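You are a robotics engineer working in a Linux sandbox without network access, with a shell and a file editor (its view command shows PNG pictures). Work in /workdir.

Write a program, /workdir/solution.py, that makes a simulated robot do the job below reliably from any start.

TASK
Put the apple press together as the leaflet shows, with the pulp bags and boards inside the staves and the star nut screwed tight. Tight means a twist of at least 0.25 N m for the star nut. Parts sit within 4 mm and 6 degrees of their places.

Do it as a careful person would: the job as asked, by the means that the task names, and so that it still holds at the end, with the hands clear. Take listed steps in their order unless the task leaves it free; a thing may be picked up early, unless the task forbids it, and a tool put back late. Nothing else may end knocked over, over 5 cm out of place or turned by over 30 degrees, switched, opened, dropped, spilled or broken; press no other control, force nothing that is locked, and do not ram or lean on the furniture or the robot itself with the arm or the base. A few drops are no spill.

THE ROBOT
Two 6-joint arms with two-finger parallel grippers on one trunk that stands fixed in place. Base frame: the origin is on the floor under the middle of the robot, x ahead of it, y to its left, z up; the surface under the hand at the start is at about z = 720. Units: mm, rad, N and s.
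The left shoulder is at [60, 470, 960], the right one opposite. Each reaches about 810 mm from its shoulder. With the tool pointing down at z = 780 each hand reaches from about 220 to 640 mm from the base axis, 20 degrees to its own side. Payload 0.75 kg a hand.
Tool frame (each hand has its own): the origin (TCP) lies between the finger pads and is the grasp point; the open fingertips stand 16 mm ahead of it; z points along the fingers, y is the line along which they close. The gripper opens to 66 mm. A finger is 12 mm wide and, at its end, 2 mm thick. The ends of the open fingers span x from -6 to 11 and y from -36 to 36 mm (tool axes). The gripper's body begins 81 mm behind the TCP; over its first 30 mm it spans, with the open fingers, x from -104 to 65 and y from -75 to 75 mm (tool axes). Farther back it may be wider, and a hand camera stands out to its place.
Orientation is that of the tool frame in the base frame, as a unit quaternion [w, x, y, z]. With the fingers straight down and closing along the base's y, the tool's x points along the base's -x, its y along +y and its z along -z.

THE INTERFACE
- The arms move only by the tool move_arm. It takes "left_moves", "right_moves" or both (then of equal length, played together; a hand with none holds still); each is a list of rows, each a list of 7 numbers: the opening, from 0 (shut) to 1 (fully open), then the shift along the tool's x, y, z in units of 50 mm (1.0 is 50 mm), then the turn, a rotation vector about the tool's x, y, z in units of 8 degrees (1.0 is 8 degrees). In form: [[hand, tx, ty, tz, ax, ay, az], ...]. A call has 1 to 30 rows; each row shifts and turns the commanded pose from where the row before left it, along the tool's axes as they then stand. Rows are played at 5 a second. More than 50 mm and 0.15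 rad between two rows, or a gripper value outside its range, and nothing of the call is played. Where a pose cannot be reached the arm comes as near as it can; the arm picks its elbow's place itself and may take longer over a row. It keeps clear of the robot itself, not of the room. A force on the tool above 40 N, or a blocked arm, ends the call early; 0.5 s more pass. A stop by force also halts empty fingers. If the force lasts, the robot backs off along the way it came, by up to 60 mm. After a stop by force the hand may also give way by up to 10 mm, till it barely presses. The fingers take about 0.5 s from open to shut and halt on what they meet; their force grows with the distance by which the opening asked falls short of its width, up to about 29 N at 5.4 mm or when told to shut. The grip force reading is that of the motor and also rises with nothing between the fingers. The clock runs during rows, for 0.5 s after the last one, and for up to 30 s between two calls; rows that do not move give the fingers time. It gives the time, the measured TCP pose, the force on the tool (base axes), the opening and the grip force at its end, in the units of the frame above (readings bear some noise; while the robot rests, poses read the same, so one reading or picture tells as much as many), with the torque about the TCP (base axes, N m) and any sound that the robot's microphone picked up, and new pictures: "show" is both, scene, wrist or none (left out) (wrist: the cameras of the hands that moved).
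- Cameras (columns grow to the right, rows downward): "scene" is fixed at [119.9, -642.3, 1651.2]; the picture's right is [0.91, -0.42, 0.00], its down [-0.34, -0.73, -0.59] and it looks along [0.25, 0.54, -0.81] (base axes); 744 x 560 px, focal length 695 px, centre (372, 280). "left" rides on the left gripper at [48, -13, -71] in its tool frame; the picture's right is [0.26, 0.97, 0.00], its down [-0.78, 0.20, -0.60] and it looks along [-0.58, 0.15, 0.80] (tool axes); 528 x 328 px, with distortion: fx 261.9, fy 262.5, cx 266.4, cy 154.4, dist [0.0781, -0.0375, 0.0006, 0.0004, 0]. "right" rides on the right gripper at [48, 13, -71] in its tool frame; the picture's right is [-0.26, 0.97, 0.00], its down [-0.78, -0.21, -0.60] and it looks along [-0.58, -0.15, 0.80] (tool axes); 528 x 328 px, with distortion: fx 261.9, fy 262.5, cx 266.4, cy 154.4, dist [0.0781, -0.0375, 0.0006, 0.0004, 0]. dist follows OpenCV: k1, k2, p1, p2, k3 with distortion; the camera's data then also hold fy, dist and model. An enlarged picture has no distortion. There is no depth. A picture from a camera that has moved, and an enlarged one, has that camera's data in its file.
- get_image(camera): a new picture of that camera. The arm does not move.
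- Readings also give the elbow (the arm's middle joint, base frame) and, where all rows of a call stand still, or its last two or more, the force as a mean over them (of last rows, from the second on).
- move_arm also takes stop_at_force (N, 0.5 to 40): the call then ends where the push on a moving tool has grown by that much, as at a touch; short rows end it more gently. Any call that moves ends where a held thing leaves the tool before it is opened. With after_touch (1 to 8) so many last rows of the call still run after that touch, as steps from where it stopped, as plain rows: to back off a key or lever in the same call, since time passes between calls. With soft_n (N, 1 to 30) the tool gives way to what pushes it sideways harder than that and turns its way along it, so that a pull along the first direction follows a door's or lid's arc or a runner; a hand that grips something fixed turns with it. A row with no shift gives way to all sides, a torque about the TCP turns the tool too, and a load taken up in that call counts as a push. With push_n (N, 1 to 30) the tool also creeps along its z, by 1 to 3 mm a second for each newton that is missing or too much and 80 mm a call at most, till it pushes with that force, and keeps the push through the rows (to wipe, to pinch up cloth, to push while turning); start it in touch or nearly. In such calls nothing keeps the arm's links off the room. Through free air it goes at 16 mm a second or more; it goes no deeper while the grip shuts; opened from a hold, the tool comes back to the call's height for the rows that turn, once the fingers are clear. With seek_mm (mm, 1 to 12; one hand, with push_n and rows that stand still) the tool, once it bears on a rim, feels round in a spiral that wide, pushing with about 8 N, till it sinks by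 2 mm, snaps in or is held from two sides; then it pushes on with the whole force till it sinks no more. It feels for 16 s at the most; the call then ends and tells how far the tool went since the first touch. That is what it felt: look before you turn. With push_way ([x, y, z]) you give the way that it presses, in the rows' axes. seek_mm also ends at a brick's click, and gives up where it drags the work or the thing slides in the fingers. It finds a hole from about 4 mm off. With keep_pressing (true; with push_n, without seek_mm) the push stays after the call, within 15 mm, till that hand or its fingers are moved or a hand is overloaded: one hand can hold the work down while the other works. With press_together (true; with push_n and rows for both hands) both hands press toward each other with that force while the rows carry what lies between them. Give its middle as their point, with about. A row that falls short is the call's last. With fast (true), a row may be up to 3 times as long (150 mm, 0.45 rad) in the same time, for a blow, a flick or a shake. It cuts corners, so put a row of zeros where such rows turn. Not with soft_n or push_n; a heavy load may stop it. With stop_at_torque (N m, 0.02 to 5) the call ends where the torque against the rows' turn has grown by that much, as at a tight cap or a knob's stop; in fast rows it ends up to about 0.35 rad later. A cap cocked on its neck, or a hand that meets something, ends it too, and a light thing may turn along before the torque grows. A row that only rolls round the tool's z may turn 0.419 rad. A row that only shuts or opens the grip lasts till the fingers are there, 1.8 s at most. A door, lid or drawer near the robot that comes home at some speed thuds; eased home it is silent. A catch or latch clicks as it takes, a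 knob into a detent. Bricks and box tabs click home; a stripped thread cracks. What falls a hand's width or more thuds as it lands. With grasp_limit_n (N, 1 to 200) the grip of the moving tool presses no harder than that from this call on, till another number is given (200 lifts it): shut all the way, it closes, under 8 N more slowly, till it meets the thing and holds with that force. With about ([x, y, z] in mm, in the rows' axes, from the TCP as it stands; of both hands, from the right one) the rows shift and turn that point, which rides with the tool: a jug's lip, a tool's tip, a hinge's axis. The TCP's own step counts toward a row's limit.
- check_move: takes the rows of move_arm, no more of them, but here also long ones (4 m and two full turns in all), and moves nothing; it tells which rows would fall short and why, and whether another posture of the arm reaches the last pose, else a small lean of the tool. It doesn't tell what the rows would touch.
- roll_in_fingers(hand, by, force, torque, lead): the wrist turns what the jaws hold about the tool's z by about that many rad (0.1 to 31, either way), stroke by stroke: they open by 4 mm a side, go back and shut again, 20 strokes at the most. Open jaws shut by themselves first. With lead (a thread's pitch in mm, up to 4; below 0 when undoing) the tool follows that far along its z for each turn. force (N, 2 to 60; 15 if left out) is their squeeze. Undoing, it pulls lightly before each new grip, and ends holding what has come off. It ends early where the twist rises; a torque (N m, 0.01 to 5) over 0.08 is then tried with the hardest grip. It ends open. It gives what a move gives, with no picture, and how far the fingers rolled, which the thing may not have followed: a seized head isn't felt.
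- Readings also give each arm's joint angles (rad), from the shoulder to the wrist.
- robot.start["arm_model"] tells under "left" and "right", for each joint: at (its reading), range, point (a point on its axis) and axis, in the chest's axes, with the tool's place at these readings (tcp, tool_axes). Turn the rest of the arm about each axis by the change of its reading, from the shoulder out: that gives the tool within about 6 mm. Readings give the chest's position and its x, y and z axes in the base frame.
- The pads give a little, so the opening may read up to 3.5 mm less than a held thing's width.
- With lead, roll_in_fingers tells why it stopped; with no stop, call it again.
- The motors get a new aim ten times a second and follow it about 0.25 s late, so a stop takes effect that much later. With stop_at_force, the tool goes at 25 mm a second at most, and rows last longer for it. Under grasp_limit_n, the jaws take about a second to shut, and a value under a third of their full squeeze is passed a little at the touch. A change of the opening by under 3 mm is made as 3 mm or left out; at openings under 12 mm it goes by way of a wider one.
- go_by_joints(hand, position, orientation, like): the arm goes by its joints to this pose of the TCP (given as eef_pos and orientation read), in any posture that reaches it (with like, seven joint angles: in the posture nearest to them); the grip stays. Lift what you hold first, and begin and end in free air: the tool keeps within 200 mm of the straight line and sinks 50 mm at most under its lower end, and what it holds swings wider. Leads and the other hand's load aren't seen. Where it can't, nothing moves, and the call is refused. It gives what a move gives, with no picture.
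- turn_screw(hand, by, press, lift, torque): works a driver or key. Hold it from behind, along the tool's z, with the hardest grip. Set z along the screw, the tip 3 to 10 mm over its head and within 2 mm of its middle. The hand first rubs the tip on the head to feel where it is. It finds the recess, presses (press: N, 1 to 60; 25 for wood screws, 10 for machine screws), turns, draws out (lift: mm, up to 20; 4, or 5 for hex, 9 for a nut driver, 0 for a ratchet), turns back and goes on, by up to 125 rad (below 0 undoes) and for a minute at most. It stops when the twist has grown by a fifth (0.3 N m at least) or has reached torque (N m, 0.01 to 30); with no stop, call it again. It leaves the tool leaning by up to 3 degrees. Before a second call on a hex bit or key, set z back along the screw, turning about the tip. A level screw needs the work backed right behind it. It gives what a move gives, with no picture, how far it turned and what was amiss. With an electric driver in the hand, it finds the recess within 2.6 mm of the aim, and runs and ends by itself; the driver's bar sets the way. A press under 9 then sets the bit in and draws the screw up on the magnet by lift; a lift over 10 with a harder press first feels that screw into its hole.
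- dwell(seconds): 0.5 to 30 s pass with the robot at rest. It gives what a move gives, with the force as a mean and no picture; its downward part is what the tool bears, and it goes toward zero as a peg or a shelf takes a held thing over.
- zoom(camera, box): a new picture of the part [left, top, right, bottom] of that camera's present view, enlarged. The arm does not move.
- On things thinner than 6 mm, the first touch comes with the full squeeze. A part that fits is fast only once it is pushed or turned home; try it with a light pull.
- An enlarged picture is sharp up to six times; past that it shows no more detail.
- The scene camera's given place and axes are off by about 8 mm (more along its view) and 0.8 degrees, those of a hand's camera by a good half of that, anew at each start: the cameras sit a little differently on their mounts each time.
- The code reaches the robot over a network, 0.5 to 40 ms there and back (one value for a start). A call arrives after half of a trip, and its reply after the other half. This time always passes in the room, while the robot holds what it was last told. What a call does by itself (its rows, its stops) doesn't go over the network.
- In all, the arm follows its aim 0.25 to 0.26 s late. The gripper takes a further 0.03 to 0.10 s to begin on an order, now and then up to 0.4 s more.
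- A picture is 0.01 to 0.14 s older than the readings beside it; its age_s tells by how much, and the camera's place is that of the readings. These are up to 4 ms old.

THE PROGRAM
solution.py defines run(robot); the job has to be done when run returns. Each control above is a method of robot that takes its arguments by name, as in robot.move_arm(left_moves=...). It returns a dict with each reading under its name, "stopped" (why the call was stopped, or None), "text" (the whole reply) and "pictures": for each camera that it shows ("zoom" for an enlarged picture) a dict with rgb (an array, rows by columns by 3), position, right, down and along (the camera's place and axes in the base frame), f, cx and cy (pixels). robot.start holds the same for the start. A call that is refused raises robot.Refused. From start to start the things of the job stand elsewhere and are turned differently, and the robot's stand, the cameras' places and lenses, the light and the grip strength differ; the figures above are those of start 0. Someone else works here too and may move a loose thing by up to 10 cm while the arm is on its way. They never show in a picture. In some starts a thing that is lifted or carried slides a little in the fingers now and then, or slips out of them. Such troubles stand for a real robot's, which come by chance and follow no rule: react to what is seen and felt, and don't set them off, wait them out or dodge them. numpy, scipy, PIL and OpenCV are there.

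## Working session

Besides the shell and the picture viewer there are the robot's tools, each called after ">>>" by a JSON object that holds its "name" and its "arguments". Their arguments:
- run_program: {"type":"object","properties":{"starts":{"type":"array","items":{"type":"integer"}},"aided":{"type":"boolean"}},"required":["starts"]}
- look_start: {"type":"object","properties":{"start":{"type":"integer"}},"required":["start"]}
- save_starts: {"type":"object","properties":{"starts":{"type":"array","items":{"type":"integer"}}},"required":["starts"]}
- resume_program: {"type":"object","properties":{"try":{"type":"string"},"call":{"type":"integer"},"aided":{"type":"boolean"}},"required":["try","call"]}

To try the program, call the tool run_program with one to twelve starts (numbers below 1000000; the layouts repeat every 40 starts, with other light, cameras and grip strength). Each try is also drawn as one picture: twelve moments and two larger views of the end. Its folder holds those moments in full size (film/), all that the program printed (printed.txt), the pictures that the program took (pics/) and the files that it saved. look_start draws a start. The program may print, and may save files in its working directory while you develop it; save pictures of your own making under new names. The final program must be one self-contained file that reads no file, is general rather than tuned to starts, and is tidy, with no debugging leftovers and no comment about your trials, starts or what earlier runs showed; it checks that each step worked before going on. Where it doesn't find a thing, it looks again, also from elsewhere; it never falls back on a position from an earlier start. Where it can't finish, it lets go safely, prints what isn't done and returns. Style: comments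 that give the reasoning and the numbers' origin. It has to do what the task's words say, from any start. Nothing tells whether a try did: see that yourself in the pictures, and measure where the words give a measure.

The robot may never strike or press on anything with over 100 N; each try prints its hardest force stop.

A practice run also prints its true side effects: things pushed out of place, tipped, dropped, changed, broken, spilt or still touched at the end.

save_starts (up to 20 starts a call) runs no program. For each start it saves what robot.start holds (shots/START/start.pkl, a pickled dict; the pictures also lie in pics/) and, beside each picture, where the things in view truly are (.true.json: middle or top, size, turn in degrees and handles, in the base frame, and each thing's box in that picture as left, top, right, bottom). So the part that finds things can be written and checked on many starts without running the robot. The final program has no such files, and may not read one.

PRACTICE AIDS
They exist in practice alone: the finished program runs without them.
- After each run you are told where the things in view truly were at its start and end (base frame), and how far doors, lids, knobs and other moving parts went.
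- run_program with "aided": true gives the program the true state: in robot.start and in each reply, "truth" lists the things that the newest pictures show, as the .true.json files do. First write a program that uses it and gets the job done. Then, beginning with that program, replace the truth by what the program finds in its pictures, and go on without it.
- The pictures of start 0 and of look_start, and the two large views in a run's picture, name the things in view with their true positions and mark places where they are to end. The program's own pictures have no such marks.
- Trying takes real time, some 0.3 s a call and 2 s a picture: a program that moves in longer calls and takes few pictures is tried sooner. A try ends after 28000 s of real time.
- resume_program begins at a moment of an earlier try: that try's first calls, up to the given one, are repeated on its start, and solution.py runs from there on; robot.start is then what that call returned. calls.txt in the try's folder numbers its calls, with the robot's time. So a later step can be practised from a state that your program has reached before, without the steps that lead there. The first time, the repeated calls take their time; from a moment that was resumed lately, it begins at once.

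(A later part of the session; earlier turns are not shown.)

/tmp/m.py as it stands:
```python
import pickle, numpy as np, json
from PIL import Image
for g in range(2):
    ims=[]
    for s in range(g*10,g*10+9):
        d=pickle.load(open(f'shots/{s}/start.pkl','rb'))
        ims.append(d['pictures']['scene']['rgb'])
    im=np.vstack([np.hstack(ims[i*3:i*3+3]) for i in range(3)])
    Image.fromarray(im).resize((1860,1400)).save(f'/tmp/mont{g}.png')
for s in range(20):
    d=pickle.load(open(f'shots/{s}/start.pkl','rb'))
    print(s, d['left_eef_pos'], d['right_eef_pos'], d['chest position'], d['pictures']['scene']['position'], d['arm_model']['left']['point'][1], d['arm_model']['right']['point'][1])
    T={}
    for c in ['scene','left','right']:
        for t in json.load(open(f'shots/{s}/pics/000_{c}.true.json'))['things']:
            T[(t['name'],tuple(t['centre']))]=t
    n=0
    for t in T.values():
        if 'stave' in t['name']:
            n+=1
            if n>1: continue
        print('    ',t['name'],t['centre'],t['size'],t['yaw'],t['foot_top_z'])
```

```bash
cd /workdir; cat dev/harness.py dev/h_job.py dev/t_job.py dev/t_res.py dev/mk.sh dev/sub.py dev/lg.sh; ls runs | tail -15; nproc; free -g
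```

```text
# ---- dev harness: call counter, log, overlays, checkpoints
import pickle,time,traceback,os,io,sys
np.set_printoptions(precision=2,suppress=True,linewidth=220)
class Counted:
    def __init__(s,r): s.r=r; s.n=0; s.start=r.start; s.Refused=r.Refused; s.truth=r.start.get('truth'); s.last=r.start
    def __getattr__(s,k):
        f=getattr(s.r,k)
        def g(**kw):
            s.n+=1; r=f(**kw); s.last=r
            if r.get('truth'): s.truth=r['truth']
            if r.get('stopped'): log('STOP',k,r['stopped'])
            return r
        return g
ROB=None; T0=time.time()
def log(*a):
    with open('log.txt','a') as f: print('%4d %5.0f'%(ROB.n if ROB else 0,(ROB.last.get('t') or 0) if ROB else 0),*['%.2f'%x if isinstance(x,float) else x for x in a],file=f)
def _statics():
    d={k:v for k,v in globals().items() if isinstance(v,(type,Kind,Mesh))}
    for k,v in list(d.items()):
        if isinstance(v,Kind): d[k+'.mesh']=v.mesh
    for k in('UNEXPLORED','FINGERS','PALM','LIMBS'):
        for i,v in enumerate(globals()[k]): d[f'{k}{i}']=v
    for i,v in enumerate([s for st in STEPS for s in st]): d[f'SEAT{i}']=v
    d['robot']=ROB; return d
def checkpoint(obj,tag):
    ids={id(v):k for k,v in _statics().items()}
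    class P(pickle.Pickler):
        def persistent_id(s,o): return ids.get(id(o))
    for a in obj.arms: a.reply={k:v for k,v in a.reply.items() if k!='pictures'}
    with open(f'ck_{ROB.n}.pkl','wb') as f: P(f).dump(obj)
    log('CHECKPOINT',tag)
def vec(arm,k): return np.array(arm.reply[arm.name+"_"+k])
def restore(path):
    d=_statics()
    class U(pickle.Unpickler):
        def persistent_load(s,k): return d[k]
    ROB.n=int(path.rsplit('_',1)[1][:-4]); return U(open(path,'rb')).load()
def overlay(p,items):
    im=p.rgb.copy()
    for o,col in items:
        for u in o.uv: cv2.circle(im,tuple(int(round(x*16)) for x in u),12,col,-1,cv2.LINE_AA,4)
    return im
_fit=Cell.fit; FITS=[0]
def _logfit(self,thing,pictures):
    f=_fit(self,thing,pictures); FITS[0]+=1; os.makedirs('dbg',exist_ok=True); d=difference(f.T,thing.T)
    log('  fit',FITS[0],thing.kind.name,''.join(p.camera.name[0] for p in pictures),'like %.2f score %.2f col %.2f n %.0f surp %.1f'%(f.likeness,f.score,f.colour,f.amount,f.surprise),'moved',d[:3],np.degrees(d[3:]))
    for p,o in zip(pictures,f.outlines(f.delta)):
        cv2.imwrite('dbg/%04d_%03d_%s_%s.jpg'%(ROB.n,FITS[0],thing.kind.name.split()[0],p.camera.name[0]),overlay(p,[(o,(0,255,0))])[...,::-1])
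    return f
Cell.fit=_logfit
def begin(robot):
    global ROB; ROB=Counted(robot); return ROB
def describe(c):
    for t in c.things:
        if t.kind is not STAVE: log(t.kind.name,centre(t),'z',t.T[2,3],'lean',lean(t.T),'yaw',math.degrees(heading(t.T)))
    for a in c.arms: log(a.name,'off',np.degrees(a.errors[:6]),'base',a.errors[24:],'cast',a.camera.cast)
def logged(cls,name,fmt):
    f=getattr(cls,name)
    def g(self,*a,**k):
        r=f(self,*a,**k); log(name,*fmt(self,r,*a,**k)); return r
    setattr(cls,name,g)
logged(Survey,'candidates',lambda s,r,kind,*a:(kind.name,' | '.join('%.2f (%.0f,%.0f) l%.0f'%(v,*apply(T,kind.mesh.middle)[:2],lean(T)) for v,T in r[:5])))
logged(Survey,'confirm',lambda s,r,things:([t.kind.name for t in things],'false:',[t.kind.name for t in r]))
_cover=Survey.cover
def _savecover(self,*a):
    r=_cover(self,*a); os.makedirs('dbg',exist_ok=True); log('cover',len(r))
    for i,p in enumerate(r): cv2.imwrite('dbg/%04d_cover%02d.jpg'%(ROB.n,i),p.rgb[...,::-1])
    return r
Survey.cover=_savecover
# ---- dev: logging of the job's steps
def _seatname(s): return '%s%d'%(s.kind.name,round(math.degrees(heading(s.local))/30)%12) if s else 'station'
def rel(th,goal):
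    d=difference(th.T,goal); R=goal[:3,:3]; return 'off',R.T@d[:3],np.degrees(R.T@d[3:])
logged(Planner,'order',lambda s,r,seats:[_seatname(x) for x in r])
logged(Planner,'plan',lambda s,r,seat,things,*a:(_seatname(seat),r.arm.name,'held' if r.source.thing.holder else centre(r.source.thing),'->',_seatname(r.target.seat),r.goal[:3,3],'cost',r.cost,'tilt %.0f'%(180-lean(r.grasp)),'w',float(r.width),'way',r.target.way[-1][:3,3]))
logged(Hands,'take',lambda s,r,t:(r,'width',float(t.arm.width),'of',float(t.width)))
logged(Hands,'arrive',lambda s,r,t:(r,*rel(t.arm.load,t.goal),'grasp off %.1f mm %.1f deg'%apart(inv(t.arm.load.local),t.grasp)))
logged(Hands,'enter',lambda s,r,arm,goal,m:(r,*rel(arm.load,goal),'F',vec(arm,'wrist_force')))
logged(Hands,'deliver',lambda s,r,t,*a:(r,*rel(t.source.thing,t.goal)))
logged(Hands,'sink',lambda s,r,arm,goal,h:(h,*rel(arm.load,goal),'F',vec(arm,'wrist_force')))
_br=Hands.bring
def _logbr(s,arm,T,on,pt,*a):
    m=lambda:T[:3,:3].T@(apply(arm.tool,pt)-apply(T,pt)); b=m(); n=ROB.n; _br(s,arm,T,on,pt,*a); log('bring (tool axes)',b,'->',m(),ROB.n-n)
Hands.bring=_logbr
def truth_of(c,th):
    r=ROB.get_image(camera='scene'); tr=r.get('truth') or []; key=dict(bag='bag',board='board',stave='stave').get(th.kind.name,th.kind.name)
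    T=[t for t in tr if key in t['name']]; pn=[t for t in tr if 'pan' in t['name']]
    if not T or not pn: return None
    P=shift(*pn[0]['centre'][:2],720)@turn(Z,rad(pn[0]['yaw']))@shift(0,11); near=apply(inv(c.pan.T),centre(th)); t=min(T,key=lambda t:np.linalg.norm(apply(inv(P),t['centre'])-near))
    d=apply(inv(P),t['centre'])-near
    return (d,t['yaw']-pn[0]['yaw'],t['tilt']) if np.linalg.norm(d)<25 else None
_fill=Job.fill
def _logfill(s,seat):
    _fill(s,seat); th=[t for t in s.things if t.seat is seat][0]
    log('FILLED',_seatname(seat),'misfit %.1f mm %.1f deg'%tuple(misfit(th,s.pan.T@seat.local)),*(['truth-belief',truth_of(s,th)] if ROB.truth else [])); checkpoint(s,_seatname(seat))
Job.fill=_logfill
_fa=Job.find_again
def _logfa(s,th): log('LOST',th.kind.name,centre(th),'held' if th.holder else ''); _fa(s,th); log('FOUND',th.kind.name,centre(th),'lean',lean(th.T))
Job.find_again=_logfa
def adopt(c):
    "an old checkpoint becomes a Job"
    c.__class__=Job
    for k,v in dict(shunned=[],sighted={},tight=False,cameras=[c.scene]+[a.camera for a in c.arms]).items(): c.__dict__.setdefault(k,v)
    for t in c.things+[c.probe]: t.__dict__.setdefault('seat',None); t.__dict__.setdefault('carrier',t.__dict__.pop('holder',None))
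    for a in c.arms: a.__dict__.setdefault('gripped',0.); a.__dict__.setdefault('command',forward(a.sign,a.aim))
    return c
_lg=Hands.let_go
def _loglg(s,arm,o):
    if not arm.load: log('let go of nothing, width',float(arm.width))
    _lg(s,arm,o)
Hands.let_go=_loglg
def sounds(arm): return [l for l in arm.reply['text'].splitlines() if 'sound' in l.lower() or 'hear' in l.lower()]
logged(Job,'follow_nut',lambda s,r,nut:(r,'yaw',math.degrees(heading(nut.T)),'lean',lean(nut.T),'pan',s.pan.T[:2,3],math.degrees(heading(s.pan.T))))
logged(Job,'screw',lambda s,r,nut:(r,))
_wi=Hands.wind
def _logwi(s,arm,T,n,a,*p,**k):
    try: _wi(s,arm,T,n,a,*p,**k)
    finally: log('wind %.0f got %.1f'%(math.degrees(a),math.degrees(heading(T@inv(arm.tool)))),'F',vec(arm,'wrist_force'),'T',vec(arm,'wrist_torque'),'w',float(arm.width),sounds(arm))
Hands.wind=_logwi
_cg=Counted.__getattr__
def _cget(s,k):
    f=_cg(s,k)
    def g(**kw):
        r=f(**kw); x=[l for l in r.get('text','').splitlines() if 'sound' in l.lower() or 'heard' in l.lower()]
        if x: log('SOUND',x)
        return r
    return g
Counted.__getattr__=_cget
_ro=Cell.route
def _logro(s,arm,q0,q1,*a):
    g=[Placed(arm.with_load(q)).gap(Placed(s.other(arm).with_load(s.other(arm).q)),40) for q in(q0,q1)]
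    if min(g)<25: log('CLOSE to other arm',arm.name,np.array(g))
    return _ro(s,arm,q0,q1,*a)
Cell.route=_logro
_sv=Survey.survey
def _logsv(s): _sv(s); describe(s); checkpoint(s,"surveyed")
Survey.survey=_logsv
def finish(c,work):
    for step in (work,c.withdraw):
        try: step()
        except Exception: log(traceback.format_exc()); print('FAILED',traceback.format_exc().splitlines()[-1])
    print('calls',ROB.n,'real',round(time.time()-T0),'cpu',round(time.process_time()),'undone:',c.undone())
def run(robot):
    c=Job(begin(robot)); finish(c,c.work)
# resume: the checkpoint is chosen by matching the robot's readings
import glob
def pick(robot,pattern):
    for f in sorted(glob.glob(pattern),reverse=True):
        c=restore(f)
        if all(np.abs(a.reading-read_joints(robot.start,a.name)).max()<.01 for a in c.arms): log('restored',f); return adopt(c)
    c=adopt(restore(sorted(glob.glob(pattern))[-1])); log('readings differ')
    for a in c.arms: a.take(robot.start); a.anchor()
    return c
def run(robot):
    r=begin(robot); c=pick(robot,CK)
    try:
        for step in STEPS[:UPTO]:
            for seat in c.order([s for s in step if all(t.seat is not s for t in c.things)]): c.fill(seat)
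    except Exception: log(traceback.format_exc()); print('FAILED',traceback.format_exc().splitlines()[-1])
    print('calls',r.n,'real',round(time.time()-T0),'cpu',round(time.process_time()),'seated',sum(t.seat is not None for t in c.things))
#!/bin/bash
# dev/mk.sh 'checkpoint glob' UPTO [tail]
echo "CK='/workdir/runs/$1'; UPTO=$2" > /tmp/ck.py
cd /workdir && python dev/build.py dev/harness.py dev/h_job.py /tmp/ck.py dev/t_res.py $3
def sub(f,a,b):
    f='/workdir/'+f; s=open(f).read(); assert s.count(a)==1,(f,s.count(a),a); open(f,'w').write(s.replace(a,b))
def cut(f,a,z,b=''):
    "replace from the start of text a up to (not including) text z"
    f='/workdir/'+f; s=open(f).read(); i=s.index(a); j=s.index(z,i) if z else len(s); open(f,'w').write(s[:i]+b+s[j:])
#!/bin/bash
# dev/lg.sh RUN FROM TO [all]
awk -v a=$2 -v b=$3 '$1+0>=a && $1+0<=b && $1 ~ /^[0-9]+$/' /workdir/runs/$1/log.txt | { if [ -z "$4" ]; then grep -vE "  fit|bring|sink|CHECKP"; else cat; fi; } | sed -E 's/ +/ /g; s/\[ /[/g; s/^ ([0-9]+) [0-9]+ /\1 /' | cut -c1-190
038_start2
038_start3
038_start5
038_start8
038_start9
039_start10
039_start11
039_start12
039_start13
039_start14
039_start2
039_start3
039_start5
039_start8
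039_start9
2
               total        used        free      shared  buff/cache   available
Mem:               3           0           3           0           0           3
Swap:              0           0           0
```

```bash
cd /workdir; cat src/p45_pictures.py; cat dev/m.py; cat dev/d.py; cat dev/why.py
```

```text
# ---------------------------------------------------------------- pictures

BINS = 8        # directions of edges that are told apart
# Each material's range of log(red / green), log(blue / green) and log(brightness), in sun and shade, once the
# camera's colour cast is taken off so that the table's first two come to TABLE_TINT.
COLOURS = {"red": ((0.8, 9), (-9, 9), (0, 9)),
           "oak": ((0.28, 0.68), (-2.2, -0.42), (0, 9)),
           "beech": ((0.19, 0.5), (-1.2, -0.26), (3.6, 9)),
           "walnut": ((0.28, 0.7), (-0.9, -0.18), (0, 4.55)),
           "cream": ((0.03, 0.18), (-0.75, -0.12), (3.8, 9)),
           "grey": ((-0.05, 0.12), (-0.2, 0.05), (3.9, 9)),
           "black": ((-0.12, 0.2), (-0.25, 0.18), (0, 4.45)),
           "white": ((-0.06, 0.12), (-0.16, 0.06), (4.8, 9)),
           "blue": ((-0.4, -0.03), (-0.12, 0.3), (3.7, 9))}
TABLE_TINT = np.array([-0.13, 0.07])
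GRAIN = np.float32(1 / 160)     # what is worked out for every pixel is kept in one byte, in steps of this


def packed(values):
    return cv2.convertScaleAbs(values.reshape(len(values), -1), alpha=1 / float(GRAIN)).reshape(values.shape)


class Picture:
    """An enlarged (and so undistorted) picture.  While `frozen` is None its camera has not moved since."""

    def __init__(self, camera, data, robot_solids):
        self.camera, self.rgb = camera, data["rgb"]
        self.given_f = data["f"]
        self.centre = np.array([data["cx"], data["cy"]], float) - 0.5     # pixel centres are whole numbers here
        self.size = np.array(self.rgb.shape[1::-1])
        self.robot_solids = robot_solids
        self.frozen = None
        self.maps = {}
        # The square root evens out the grain and the contrast between light and shade.
        self.image = cv2.GaussianBlur(np.sqrt(self.rgb.astype(np.float32) + 6), (0, 0), 0.8)
        if camera.cast is None:
            tints = self.tints(np.zeros(2))
            table = self.fitting(tints, "blue") > 0.9
            if table.mean() > 0.08:
                camera.cast = np.median(tints[:2, table], 1) - TABLE_TINT

    @property
    def T(self):
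        return self.camera.T if self.frozen is None else self.frozen

    @property
    def f(self):
        return self.given_f * (1 + self.camera.scale)

    def freeze(self):
        self.frozen = self.T
        return self

    def pixels(self, points):
        """Where points (in the camera's axes) show."""
        return points[..., :2] / np.maximum(points[..., 2:], 1.0) * self.f + self.centre

    def shows(self, points, border=3):
        uv = self.pixels(points)
        return (points[..., 2] > 20) & ((uv > border) & (uv < self.size - 1 - border)).all(-1)

    def edges_at(self, uv, bins, blur):
        """How clearly (0 to about 1) an edge across each of these directions runs within `blur` px of each place."""
        if 0 not in self.maps:
            self.maps[0] = packed(oriented_edges(self.image))
        if blur not in self.maps:
            self.maps[blur] = np.array([packed(cv2.GaussianBlur(m * GRAIN, (0, 0), blur) * (blur * 1.6))
                                        for m in self.maps[0]])
        return self.maps[blur][(bins, *self.whole(uv))] * GRAIN

    def tints(self, cast):
        r, g, b = np.moveaxis(2 * np.log(self.image), 2, 0)
        return np.array([r - g - cast[0], b - g - cast[1], (r + g + b) / 3], np.float32)

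    @staticmethod
    def fitting(tints, colour):
        fits = 1
        for value, (low, high), soft in zip(tints, COLOURS[colour], (0.05, 0.08, 0.3)):
            fits = fits * np.clip(np.minimum(value - low, high - value) / soft + 0.7, 0, 1)
        return fits

    def colour_at(self, uv, colour, over=1):
        """How well (0 to 1) these places, each taken over a square of so many px, fit a material."""
        if colour not in self.maps:
            cast = (0, 0) if self.camera.cast is None else self.camera.cast
            self.maps[colour] = packed(self.fitting(self.tints(cast), colour))
        return (self.maps[colour] if over == 1 else cv2.blur(self.maps[colour], (over, over)))[self.whole(uv)] * GRAIN

    def colour_of(self, points, colour):
        """The same for points in the base axes."""
        return self.colour_at(self.pixels(apply(inv(self.T), points)), colour)

    def whole(self, uv):
        """Row and column of the pixels nearest to these places."""
        return tuple(np.clip(uv[..., i] + 0.5, 0, self.size[i] - 1).astype(np.int32) for i in (1, 0))

    def edges_across(self, uv, normals, reach):
        """The four strongest edges within `reach` px along each normal: how far along, and how clear."""
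        steps = np.arange(-reach - 1, reach + 1.01, 0.5)
        profile = 0
        for aside in (-1.5, 0, 1.5):
            at = ((uv + aside * normals[:, ::-1] * [-1, 1])[:, None] + steps[:, None] * normals[:, None])
            profile = profile + cv2.remap(self.image, at.astype(np.float32), None, cv2.INTER_LINEAR,
                                          borderMode=cv2.BORDER_REPLICATE)
        slope = np.linalg.norm(profile[:, 4:] - profile[:, :-4], axis=2) / 3
        before, at, after = slope[:, :-2], slope[:, 1:-1], slope[:, 2:]
        peaks = at * ((at > before) & (at >= after))
        places = steps[3:-3] + 0.25 * (after - before) / np.maximum(2 * at - after - before, 1e-6) * (peaks > 0)
        best = np.argsort(-peaks, 1)[:, :4]
        strength = np.take_along_axis(peaks, best, 1) ** 2
        return np.take_along_axis(places, best, 1), strength / (strength + 0.5)


def oriented_edges(image):
    """Thinned edges of a picture, sorted by the direction of their normal."""
    gx, gy = (cv2.Sobel(image, cv2.CV_32F, *d) / 4 for d in ((1, 0), (0, 1)))
    xx, yy, xy = (cv2.GaussianBlur(p.sum(2), (0, 0), 0.7) for p in (gx * gx, gy * gy, gx * gy))
    energy = cv2.magnitude(xx - yy, 2 * xy)
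    double = cv2.phase(xx - yy, 2 * xy)
    ridge = np.clip(2.2 * (energy / (cv2.GaussianBlur(energy, (0, 0), 2.0) + 1e-4) - 1), 0, 1)
    clarity = ridge * energy / (energy + 0.25)
    return np.array([clarity * np.maximum(np.cos(double - 2 * math.pi * k / BINS), 0) ** 3 for k in range(BINS)],
                    np.float32)


def direction_bins(normals):
    return np.round(np.arctan2(normals[..., 1], normals[..., 0]) * BINS / math.pi).astype(int) % BINS


class Outline:
    """The edges of a mesh at pose T that a picture should show, and how they move with the mesh."""

    def __init__(self, picture, mesh, T, others):
        view = inv(picture.T)
        C = view @ T
        index, self.outer = mesh.edges_from(inv(C)[:3, 3])
        points = apply(C, mesh.points[index])
        seen = picture.shows(points)
        seen[seen] = ~hidden(points[seen], [(mesh, C)] + [(body, view @ at) for body, at in others])
        index, self.outer = index[seen], self.outer[seen]
        points = apply(C, mesh.rounded(index, self.outer, inv(C)[:3, 3]))
        self.uv = picture.pixels(points)
        self.within = picture.pixels(points - 2.5 * mesh.outward[index] @ C[:3, :3].T)
        along = (picture.pixels(points + 0.1 * mesh.tangents[index] @ C[:3, :3].T) - self.uv) * 10
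        length = np.linalg.norm(along, axis=1) + 1e-9
        self.normals = along[:, ::-1] * [-1, 1] / length[:, None]
        # Points closer than 4 px tell the same.
        self.weights = np.minimum(1, length * mesh.lengths[index] / 4) * np.where(self.outer, 1.0, mesh.relief)
        slope = np.concatenate([np.broadcast_to(np.eye(2), (len(index), 2, 2)),
                                -(points[:, :2] / points[:, 2:])[..., None]], 2)
        slope = slope * (picture.f / points[:, 2])[:, None, None] @ C[:3, :3]
        # Pixels for each of: the mesh's shift and turn in its own axes, and the focal length's error.
        self.motion = np.concatenate([slope, np.cross(mesh.points[index][:, None], slope),
                                      (self.uv - picture.centre)[..., None]], 2)
        self.across = np.einsum("ni,nij->nj", self.normals, self.motion)


FROZEN_DOUBT = spread(1.0, 0.2)     # of a camera that has moved on since


class Fit:
    """A thing's pose fitted to the edges in some pictures.  Nothing is believed until accept()."""

    def __init__(self, thing, pictures, others, seed=0):
        self.thing, self.pictures, self.others = thing, pictures, others
        self.mesh, self.start, belief = thing.kind.mesh, thing.T, thing.belief
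        back = adjoint(inv(self.start))
        n = 7 * len(pictures)
        # Seven quantities for each picture: the thing's error as seen from that camera, and the lens's.
        vague = np.r_[spread(thing.kind.vague, thing.kind.vague / 2), 1e-4]
        self.A, self.noise = np.zeros((n, len(belief.P))), np.diag(np.tile(vague ** 2, len(pictures)))
        for k, picture in enumerate(pictures):
            rows = slice(7 * k, 7 * k + 6)
            self.A[rows] = back @ thing.twist()
            if picture.frozen is None:
                self.A[rows] -= back @ picture.camera.twist()
                self.A[7 * k + 6, picture.camera.block.stop - 1] = 1
            else:
                B = adjoint(inv(self.start) @ picture.T)
                self.noise[rows, rows] += B @ np.diag(FROZEN_DOUBT ** 2) @ B.T
        self.prior = self.A @ belief.P @ self.A.T + self.noise
        self.root = np.linalg.cholesky(self.prior + 1e-12 * np.eye(n))
        self.random = np.random.default_rng(seed)
        self.score = self.amount = self.colour = self.surprise = 0.0
        self.delta, self.H, self.b = np.zeros(n), np.zeros((n, n)), np.zeros(n)
        self.search()

    def outlines(self, delta):
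        """Each picture's outline of the thing, were its errors these."""
        out = []
        for picture, d in zip(self.pictures, delta.reshape(-1, 7)):
            outline = Outline(picture, self.mesh, moved(self.start, d), self.others + picture.robot_solids)
            outline.uv = outline.uv + outline.motion[..., 6] * d[6]
            out.append(outline)
        return out

    def search(self):
        """Try many poses that the belief allows on blurred edges, then refine the few best."""
        outlines = self.outlines(self.delta)
        if sum(o.weights.sum() for o in outlines) < 8:
            return
        swing = max(np.sqrt(np.square(o.across @ self.root[7 * k:7 * k + 7]).sum(1).mean())
                    for k, o in enumerate(outlines) if len(o.uv))
        starts = [np.zeros(len(self.delta))]
        if swing > 1.5:
            starts = self.likely_poses(outlines, swing)
        best = max((self.refine(self.root @ z) for z in starts), key=lambda r: r[0])
        _, self.delta, self.H, self.b, self.score, self.colour, self.amount = best
        self.surprise = np.linalg.norm(np.linalg.solve(self.root, self.delta))

    def likely_poses(self, outlines, swing):
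        blur = 2 if swing < 7 else 4 if swing < 20 else 7
        slopes = np.concatenate([o.across @ self.root[7 * k:7 * k + 7] for k, o in enumerate(outlines)])
        strength, axes = np.linalg.eigh(slopes.T @ slopes / len(slopes))
        strength, axes = np.sqrt(strength[strength > 0.1]), axes[:, strength > 0.1]     # px for one deviation

        def merit(w, blur):
            total = 0
            for k, (picture, o) in enumerate(zip(self.pictures, outlines)):
                some = slice(None, None, len(o.uv) // 160 + 1)
                motion = (o.motion[some] @ self.root[7 * k:7 * k + 7] @ axes).astype(np.float32)
                shifts = np.swapaxes(motion @ w.T.astype(np.float32), 1, 2)
                uv, within = (a[some, None].astype(np.float32) + shifts for a in (o.uv, o.within))
                found = (picture.edges_at(uv, direction_bins(o.normals[some])[:, None], blur)
                         + 0.3 * picture.colour_at(within, self.thing.kind.colour))
                total = total + o.weights[some] @ found * some.step
            return total / sum(o.weights.sum() for o in outlines) - 0.004 * np.square(w).sum(1)

        def distinct(w, value, count, px):
            kept = []
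            for i in np.argsort(-value)[:300]:
                if len(kept) < count and all(np.linalg.norm((w[i] - k) * strength) > px for k in kept):
                    kept.append(w[i])
            return np.array(kept)

        w = self.random.normal(size=(3000, len(strength))) * np.linspace(0, 2.5, 3000)[:, None] ** 0.5
        w = distinct(w, merit(w, blur), 8, 1.5 * blur)
        for step, blur in ((1.0 * blur, blur), (0.6 * blur, blur), (0.6 * blur, min(blur, 4)), (1.5, 2), (0.8, 2)):
            tries = w[:, None] + self.random.normal(size=(len(w), 60, w.shape[1])) * np.minimum(
                step / strength / 1.5, 0.7) * np.linspace(0, 1.5, 60)[:, None]
            value = merit(tries.reshape(-1, w.shape[1]), blur).reshape(len(w), 60)
            w, value = tries[np.arange(len(w)), value.argmax(1)], value.max(1)
        good = value > value.max() - 0.1
        return list(distinct(w[good], value[good], 3, 2.5) @ axes.T)

    def refine(self, delta):
        """Pull the outline onto the nearest edges, with a narrowing sense of what is near."""
        n = len(delta)
        for widths in ((3.0, 2.4, 2.0, 1.6), (1.6, 1.2, 1.0, 0.9, 0.9)):
            outlines, base = self.outlines(delta), delta
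            found = [p.edges_across(o.uv, o.normals, math.ceil(2.5 * widths[0])) if len(o.uv) else None
                     for p, o in zip(self.pictures, outlines)]
            for width in widths:
                H, b, matched = np.zeros((n, n)), np.zeros(n), 0.0
                for k, (o, edges) in enumerate(zip(outlines, found)):
                    if edges is not None:
                        rows = slice(7 * k, 7 * k + 7)
                        miss = edges[0] - (o.across @ (delta - base)[rows])[:, None]
                        chance = edges[1] * np.exp(-0.5 * (miss / (1.3 * width)) ** 2)
                        total = chance.sum(1) + 1e-9
                        weight = o.weights * total / (total + 0.15)
                        matched += weight.sum()
                        # Neighbouring points err alike, so each counts as a fifth.
                        weighted = o.across.T * (0.2 * weight / width ** 2)
                        H[rows, rows] = weighted @ o.across
                        b[rows] = weighted @ ((chance * miss).sum(1) / total + o.across @ delta[rows])
                delta = self.prior @ np.linalg.solve(np.eye(n) + H @ self.prior, b)
        amount = sum(o.weights.sum() for o in outlines)
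        score = matched / max(amount, 8)
        colour = sum(o.weights @ p.colour_at(o.within, self.thing.kind.colour)
                     for p, o in zip(self.pictures, outlines)) / max(amount, 8)
        unlikely = np.square(np.linalg.solve(self.root, delta)).sum()
        return score + 0.4 * colour - 0.003 * unlikely, delta, H, b, score, colour, amount

    @cached_property
    def likeness(self):
        """How surely (0 to 1) this is the thing: it has its colour, and clear edges in every direction.

        Wood grain or a board's rim can stand in for the edges of one direction, so the weaker ones count.
        """
        support, amounts = [0.0], [6.0]
        for p, o in zip(self.pictures, self.outlines(self.delta)):
            bins = direction_bins(o.normals)
            clear = np.minimum(p.edges_at(o.uv, bins, 1) / 0.6, 1)
            for k in range(BINS):
                amounts.append(o.weights[bins == k].sum() + 1e-9)
                support.append(o.weights[bins == k] @ clear[bins == k] / amounts[-1])
        order = np.argsort(support)
        share = np.diff(np.minimum(np.cumsum(np.array(amounts)[order]) / sum(amounts), 0.55), prepend=0) / 0.55
        return share @ np.array(support)[order] * min(1.0, 0.4 + 1.5 * self.colour) - 0.001 * self.surprise ** 2

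    @property
    def T(self):
        """The pose that accept() would lead to."""
        P = self.thing.belief.P
        gain = P[self.thing.block] @ self.A.T @ np.linalg.inv(np.eye(len(self.b)) + self.H @ self.prior)
        return moved(self.start, gain @ self.b)

    def accept(self):
        self.thing.belief.learn(self.A, self.noise, self.H, self.b)
# usage: python dev/m.py START  -> runs solution.py on the mock in /tmp/mock
import sys,os,shutil; n=int(sys.argv[1]); wd=f'/tmp/mock{n}'; shutil.rmtree(wd,ignore_errors=True); os.makedirs(wd); os.chdir(wd)
exec(compile(open('/workdir/solution.py').read(),'/workdir/solution.py','exec')); exec(open('/workdir/dev/mock.py').read())
COL.update(beech=(190,150,108),cream=(215,195,160))
K={k.name:k for k in list(globals().values()) if isinstance(k,Kind)}; lay=[]
for k,T in pickle.load(open(f'/workdir/dev/lay/{n}.pkl','rb')): lay.append((K[k],T))
P=[T for k,T in lay if k is PAN][0]; R=[T for k,T in lay if k is TRAY][0]
lay+=[(Kind('pan','red',[],[box(-4,4,-112,-92,22,32)]),P),(Kind('mat','beech',[],[box(-60,250,-135,135,-9,0)]),R)]
run(Mock(n,lay))
import glob,pickle,time,sys
for f in sorted(glob.glob('/workdir/src/p*.py')): exec(compile(open(f).read(),f,'exec'))
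from PIL import Image
np.set_printoptions(precision=2,suppress=True,linewidth=200)
def show(ims,cols=2,out='/tmp/v.png'):
    h=max(i.shape[0] for i in ims); w=max(i.shape[1] for i in ims); M=np.zeros((h*((len(ims)+cols-1)//cols),w*cols,3),np.uint8)
    for k,i in enumerate(ims): M[k//cols*h:k//cols*h+i.shape[0],k%cols*w:k%cols*w+i.shape[1]]=i
    Image.fromarray(M).save(out)
def draw(p,items,scale=1,col=(0,255,0),im=None,occl=True):
    if im is None: im=cv2.resize(p.rgb,None,fx=scale,fy=scale,interpolation=cv2.INTER_AREA if scale<1 else cv2.INTER_CUBIC)
    for k,(m,T) in enumerate(items):
        for u in Outline(p,m,T,(items[:k]+items[k+1:]+p.robot_solids) if occl else []).uv:
            cv2.circle(im,tuple(int(round(x*16)) for x in (u+.5)*scale-.5),10,col,-1,cv2.LINE_AA,4)
    return im
def label(im,t): cv2.putText(im,str(t),(4,16),0,.5,(0,0,0),3); cv2.putText(im,str(t),(4,16),0,.5,(255,255,255),1); return im
class R0: pass
def load(n,run='013'):
    D=pickle.load(open(f'/workdir/runs/{run}_start{n}/rec.pkl','rb')); r=R0(); r.start=D['start']; return Cell(r),D
def goto(c,d):
    for a,q,w in zip(c.arms,d['q'],d['w']): a.arrive(q); a.width=w
    return Picture(dict(scene=c.scene,left=c.arms[0].camera,right=c.arms[1].camera)[d['cam']],d['data'],c.robot_solids())
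def truepan(D): tp=[t for t in D['truth'] if 'pan' in t['name']][0]; return shift(*tp['centre'][:2],720)@turn(Z,rad(tp['yaw']))@shift(0,11)
STARTS=[0,1,2,4,6,7,13,15,17]
def truerack(D):
    S=[t for t in D['truth'] if 'stave' in t['name']]; c=np.array([t['centre'][:2] for t in S]); return shift(*(c.min(0)+c.max(0))/2,729)@turn(Z,rad(S[0]['yaw']+90))
def calibrated(n):
    c,D=load(n); P=truepan(D); K=truerack(D)
    pan=c.add(PAN,P,spread((.4,.4,.3),(.03,.03,.4))); rack=c.add(RACK,K,spread((1,1,.3),(.03,.03,.5)))
    for it in range(2):
        pics=[]
        for d in D['rec']:
            p=goto(c,d); p.tag=d['tag']
            for th in (pan,rack)[:it+1]:
                f=c.fit(th,[p])
                if f.score>0.4 and f.amount>40: f.accept()
            pics.append(p.freeze())
        if it==0:
            for o in c.arms+[a.camera for a in c.arms]+[c.scene]: c.belief.restart(o.block,np.diag(o.doubt**2))
            pan.put(P,spread((.4,.4,.3),(.03,.03,.4)))
    for p in pics: p.maps={}
    return c,D,pics
import json
def shot_truth(n):
    allt={}
    for cam in('scene','left','right'):
        for t in json.load(open(f'/workdir/shots/{n}/pics/000_{cam}.true.json'))['things']: allt[(t['name'],tuple(t['centre']))]=t
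    return dict(truth=list(allt.values()))
def blank(n):
    r=R0(); r.start=pickle.load(open(f'/workdir/shots/{n}/start.pkl','rb')); c=Cell(r); c.unexplored=[]; return c
def closeups():
    A=pickle.load(open('/workdir/runs/009_start0/cal.pkl','rb')); r=R0(); r.start=A['start']; c=Cell(r); P=shift(453,-40,720)@turn(Z,rad(-90)); out={}
    def go(d):
        for a in c.arms: a.arrive(read_joints(d['read'],a.name)); a.width=d['read'][a.name+'_width']
        return Picture(c.arms[d['side']=='right'].camera,d['pic'],c.robot_solids())
    pan=c.add(PAN,P,spread((.4,.4,.3),(.03,.03,.4)))
    for it in range(2):
        for d in A['D']:
            if d['what']=='pan':
                f=c.fit(pan,[go(d)])
                if f.score>.4: f.accept()
        if it==0:
            for o in c.arms+[a.camera for a in c.arms]: c.belief.restart(o.block,np.diag(o.doubt**2))
    for d in A['D']: out.setdefault(d['what'],[]).append(go(d).freeze())
    return c,out
def loadck(path):
    exec(open('/workdir/dev/harness.py').read().split('def overlay')[0],globals())
    global ROB
    ROB=R0(); return restore(path)
# python dev/why.py RUN/ck_N.pkl KIND
exec(open('/workdir/dev/d.py').read())
c=loadck('/workdir/runs/'+sys.argv[1]); kind=globals()[sys.argv[2]]
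for th in c.loose(kind):
    s=c.sources([th])[0]; print('thing',centre(th),'yaw %.0f lean %.0f'%(math.degrees(heading(th.T)),lean(th.T)),[(a.name,'%.2f'%s.least(a,s.grasps).min(),'%.2f'%Transfer([a],[(s,Held(th,s.grasps))]).cost) for a in c.arms])
for seat in c.open_seats([s for st in STEPS for s in st if s.kind is kind]):
    B=c.berths(seat,th); print('seat',round(math.degrees(heading(c.pan.T@seat.local))),len(B),[(a.name,'%.2f'%Transfer([a],[(Held(th,b.grasps),b) for b in B]).cost) for a in c.arms])
```

```bash
cd /workdir; for s in 10 11 13; do echo == $s; grep -E "wind|follow_nut|STOP|screw" runs/039_start$s/log.txt | sed -E 's/ +/ /g; s/\[ /[/g' | grep -v "wind -" | cut -c1-130 | tail -32; done
```

```text
== 10
 816 0 follow_nut 7.62 yaw 83.05 lean 0.23 pan [433.46 -38.75] -96.89
 818 1018 wind 120 got 120.3 F [-4. -9.5 -0.5] T [0.38 -0.27 0.14] w 49.00 []
 823 0 follow_nut 6.95 yaw 81.74 lean 0.32 pan [433.46 -38.74] -96.88
 825 1030 wind 120 got 120.5 F [-5.3 -11. -0.4] T [0.46 -0.21 0.12] w 49.00 []
 830 0 follow_nut 6.64 yaw 79.84 lean 0.32 pan [433.46 -38.74] -96.89
 832 1043 wind 120 got 120.4 F [-6.5 -11. -0.1] T [0.43 -0.22 0.13] w 49.00 []
 837 0 follow_nut 6.03 yaw 77.74 lean 0.39 pan [433.47 -38.74] -96.89
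 839 1056 wind 120 got 120.6 F [-6. -10.7 0.6] T [0.47 -0.36 0.1 ] w 49.00 []
 844 0 follow_nut 5.34 yaw 75.23 lean 0.35 pan [433.46 -38.73] -96.89
 846 1068 wind 120 got 119.8 F [-5.2 -8.8 -0.7] T [0.2 -0.19 0.11] w 49.40 []
 851 0 follow_nut 4.71 yaw 72.68 lean 0.30 pan [433.47 -38.74] -96.89
 853 1080 wind 120 got 120.5 F [-5.8 -9.8 0.1] T [0.44 -0.37 0.13] w 49.40 []
 858 0 follow_nut 4.31 yaw 69.51 lean 0.19 pan [433.47 -38.73] -96.89
 860 1093 wind 120 got 120.0 F [0.8 -1.3 -0.7] T [-0.08 -0.07 0.11] w 49.40 []
 865 0 follow_nut 3.67 yaw 66.72 lean 0.15 pan [433.47 -38.73] -96.89
 867 1101 screw False
 878 0 follow_nut 3.02 yaw 66.57 lean 0.34 pan [433.47 -38.74] -96.89
 880 1117 wind 120 got 119.5 F [-2.6 -4.6 -1.4] T [-0.04 0.15 0.08] w 49.00 []
 885 0 follow_nut 1.80 yaw 66.93 lean 0.26 pan [433.47 -38.75] -96.89
 887 1133 wind 120 got 119.6 F [-4.2 -6.9 -0.3] T [0.14 -0.34 0.1 ] w 49.00 []
 892 0 follow_nut 0.86 yaw 67.45 lean 0.29 pan [433.48 -38.76] -96.89
 894 1148 wind 120 got 119.6 F [-4.1 -6.4 0.6] T [-0.01 0.14 0.07] w 49.00 []
 899 0 follow_nut 0.12 yaw 68.22 lean 0.34 pan [433.48 -38.76] -96.89
 901 1164 wind 120 got 119.7 F [-3.9 -6.1 1.4] T [-0.12 0.18 0.09] w 49.00 []
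 906 0 follow_nut -0.77 yaw 68.95 lean 0.38 pan [433.49 -38.78] -96.88
 908 1181 wind 120 got 119.5 F [-3.8 -6.3 -0.8] T [0.13 -0.31 0.12] w 49.00 []
 913 0 follow_nut -1.64 yaw 69.60 lean 0.38 pan [433.49 -38.79] -96.88
 915 1195 wind 120 got 116.9 F [-3.6 -8.9 -0.7] T [0.64 0.04 0.93] w 49.00 []
 920 0 follow_nut -1.91 yaw 74.22 lean 0.37 pan [433.49 -38.8 ] -96.88
 922 1209 STOP move_arm stopped in row 28 (right hand): the held thing left the tool; the commanded pose is now the measured one
 923 1210 wind 120 got 120.6 F [1.6 0.3 -1.9] T [0.14 -0.13 0.03] w 0.00 []
 if self.attempt(self.screw, nut):
== 11
1058 0 follow_nut 5.90 yaw 32.09 lean 0.49 pan [391.73 -193.77] -91.08
1060 1344 wind 120 got 119.5 F [11.4 8.6 -1.3] T [-0.25 0.24 0.08] w 49.10 []
1065 0 follow_nut 5.17 yaw 33.32 lean 0.44 pan [391.73 -193.75] -91.08
1067 1357 wind 120 got 120.1 F [7. 5.6 -4. ] T [0.06 -0.09 0.01] w 49.10 []
1072 0 follow_nut 4.47 yaw 33.81 lean 0.36 pan [391.74 -193.72] -91.08
1074 1370 wind 120 got 119.5 F [10.6 8.4 -1.4] T [-0.32 0.3 0.01] w 48.90 []
1079 0 follow_nut 4.10 yaw 34.56 lean 0.47 pan [391.75 -193.7 ] -91.08
1081 1383 wind 120 got 119.9 F [8.2 7.6 -2.1] T [-0.12 0.12 0.07] w 48.90 []
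1086 0 follow_nut 3.40 yaw 34.98 lean 0.48 pan [391.75 -193.68] -91.08
1088 1396 wind 120 got 119.5 F [8.1 6. -3.5] T [-0.29 -0.25 0.04] w 48.90 []
1093 0 follow_nut 2.66 yaw 35.91 lean 0.50 pan [391.75 -193.66] -91.07
1095 1412 wind 120 got 119.4 F [9. 7.3 -1.2] T [-0.35 0.01 0.06] w 49.10 []
1100 0 follow_nut 1.87 yaw 37.12 lean 0.43 pan [391.75 -193.64] -91.07
1102 1428 STOP move_arm stopped in row 29 (right hand): the torque grew by the amount asked; the commanded pose is now the measure
1103 1429 wind 120 got 118.9 F [1.4 1. -0.1] T [0.21 0.17 0.01] w 49.10 []
1104 1429 wind 2 got 1.6 F [4.1 3.6 1.2] T [-0.18 0.22 0.04] w 49.10 []
1105 1430 wind 2 got 1.6 F [5.7 6.1 3. ] T [-0.21 0.69 0.06] w 49.10 []
1106 1431 wind 2 got 2.2 F [3.1 4.2 -1.3] T [0.38 0.15 0.03] w 49.10 []
1107 1432 wind 2 got 1.9 F [5.9 6.4 -0.6] T [-0.19 0.07 0. ] w 49.10 []
1108 1432 wind 2 got 2.0 F [6.4 4.3 -0.6] T [-0.1 0. -0.01] w 49.10 []
1109 1433 wind 2 got 1.9 F [5.3 5.7 -2.9] T [-0.08 -0.13 0. ] w 49.10 []
1110 1434 wind 2 got 1.4 F [5.5 5.1 -3.8] T [0.05 -0.13 0.03] w 49.10 []
1111 1435 wind 2 got 1.4 F [5.6 6.2 -4.6] T [0.03 -0.08 -0.04] w 49.10 []
1117 0 follow_nut 1.39 yaw 23.31 lean 0.35 pan [391.75 -193.62] -91.07
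1119 1444 screw False
1130 0 follow_nut 0.52 yaw 23.26 lean 0.56 pan [391.76 -193.61] -91.07
1132 1459 STOP move_arm stopped in row 28 (right hand): the torque grew by the amount asked; the commanded pose is now the measure
1133 1460 wind 120 got 115.5 F [2.8 0.4 -2. ] T [0.19 0.33 0.06] w 48.90 []
1134 1460 wind 2 got 0.0 F [5.8 3.1 2.6] T [-0.15 0.79 0.33] w 48.90 []
1135 1461 wind 2 got -1.1 F [6.9 4. 0.8] T [0.08 0.6 0.5 ] w 48.90 []
1136 1462 wind 2 got -1.4 F [6.7 3.7 -2.5] T [0.25 0.46 0.61] w 48.90 []
1140 1466 screw True
== 13
 959 1167 wind 120 got 119.5 F [2.1 1.8 0.1] T [0.21 0.34 0.05] w 49.20 []
 963 0 follow_nut 6.58 yaw 25.81 lean 0.14 pan [358.14 -142.49] -96.84
 965 1179 wind 120 got 119.8 F [4. 3.9 -1.9] T [0.01 0.52 0.08] w 49.20 []
 969 0 follow_nut 6.18 yaw 26.75 lean 0.15 pan [358.13 -142.48] -96.84
 971 1190 wind 120 got 119.7 F [5.2 2.9 0.5] T [-0.09 0.15 0.11] w 49.20 []
 975 0 follow_nut 5.72 yaw 27.88 lean 0.31 pan [358.13 -142.48] -96.84
 977 1202 wind 120 got 120.0 F [2.8 1.1 1. ] T [0.22 0.38 0.02] w 49.20 []
 981 0 follow_nut 5.39 yaw 28.67 lean 0.27 pan [358.14 -142.47] -96.84
 983 1214 wind 120 got 119.8 F [3.5 1.6 3.1] T [-0.17 0.44 0.09] w 49.20 []
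 987 0 follow_nut 4.60 yaw 29.73 lean 0.23 pan [358.14 -142.47] -96.84
 989 1225 wind 120 got 119.9 F [5.5 3.6 2. ] T [-0.13 0.12 0.08] w 49.20 []
 993 0 follow_nut 4.34 yaw 30.63 lean 0.26 pan [358.13 -142.46] -96.84
 995 1237 wind 120 got 119.7 F [1.2 0.4 -0.9] T [0.03 0.02 0.06] w 49.20 []
 999 0 follow_nut 3.82 yaw 31.59 lean 0.29 pan [358.13 -142.47] -96.84
1001 1249 wind 120 got 119.9 F [5. 4.2 -0.4] T [0.05 0.44 0.04] w 49.20 []
1005 0 follow_nut 3.23 yaw 32.43 lean 0.32 pan [358.13 -142.47] -96.84
1007 1260 wind 120 got 119.9 F [4.7 4.2 -0.4] T [-0.05 -0.06 0.07] w 49.20 []
1011 0 follow_nut 2.40 yaw 33.18 lean 0.54 pan [358.14 -142.48] -96.84
1013 1275 wind 120 got 119.7 F [2.5 2.3 1.7] T [-0.21 0.01 0.1 ] w 49.20 []
1017 0 follow_nut 2.02 yaw 33.97 lean 0.49 pan [358.14 -142.47] -96.84
1019 1289 wind 120 got 119.8 F [2. 1.2 -0.2] T [0.13 -0.37 0.04] w 49.20 []
1023 0 follow_nut 1.63 yaw 34.62 lean 0.23 pan [358.14 -142.45] -96.84
1025 1303 wind 120 got 119.8 F [5.1 3.2 1.6] T [-0.28 0.34 0.14] w 49.20 []
1029 0 follow_nut 0.74 yaw 35.41 lean 0.22 pan [358.13 -142.45] -96.84
1031 1316 wind 120 got 119.5 F [5.2 5. -0.5] T [-0.16 0.15 0.16] w 49.20 []
1035 0 follow_nut 0.52 yaw 36.74 lean 0.41 pan [358.14 -142.44] -96.84
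1037 1326 STOP move_arm stopped in row 7 (right hand): the torque grew by the amount asked; the commanded pose is now the measured
1038 1327 wind 120 got 18.6 F [-1. -1.3 -2.2] T [0.02 -0.22 0.03] w 49.20 []
1039 1327 wind 2 got -0.0 F [0.2 -0.6 -2.3] T [0.33 -0.02 0.34] w 49.20 []
1040 1328 wind 2 got -1.6 F [3.8 1.1 -0.2] T [0.12 0.18 0.6 ] w 49.20 []
1041 1329 wind 2 got -2.1 F [3.5 2.3 -0.1] T [0.11 0.08 0.69] w 49.20 []
1045 1333 screw True
```

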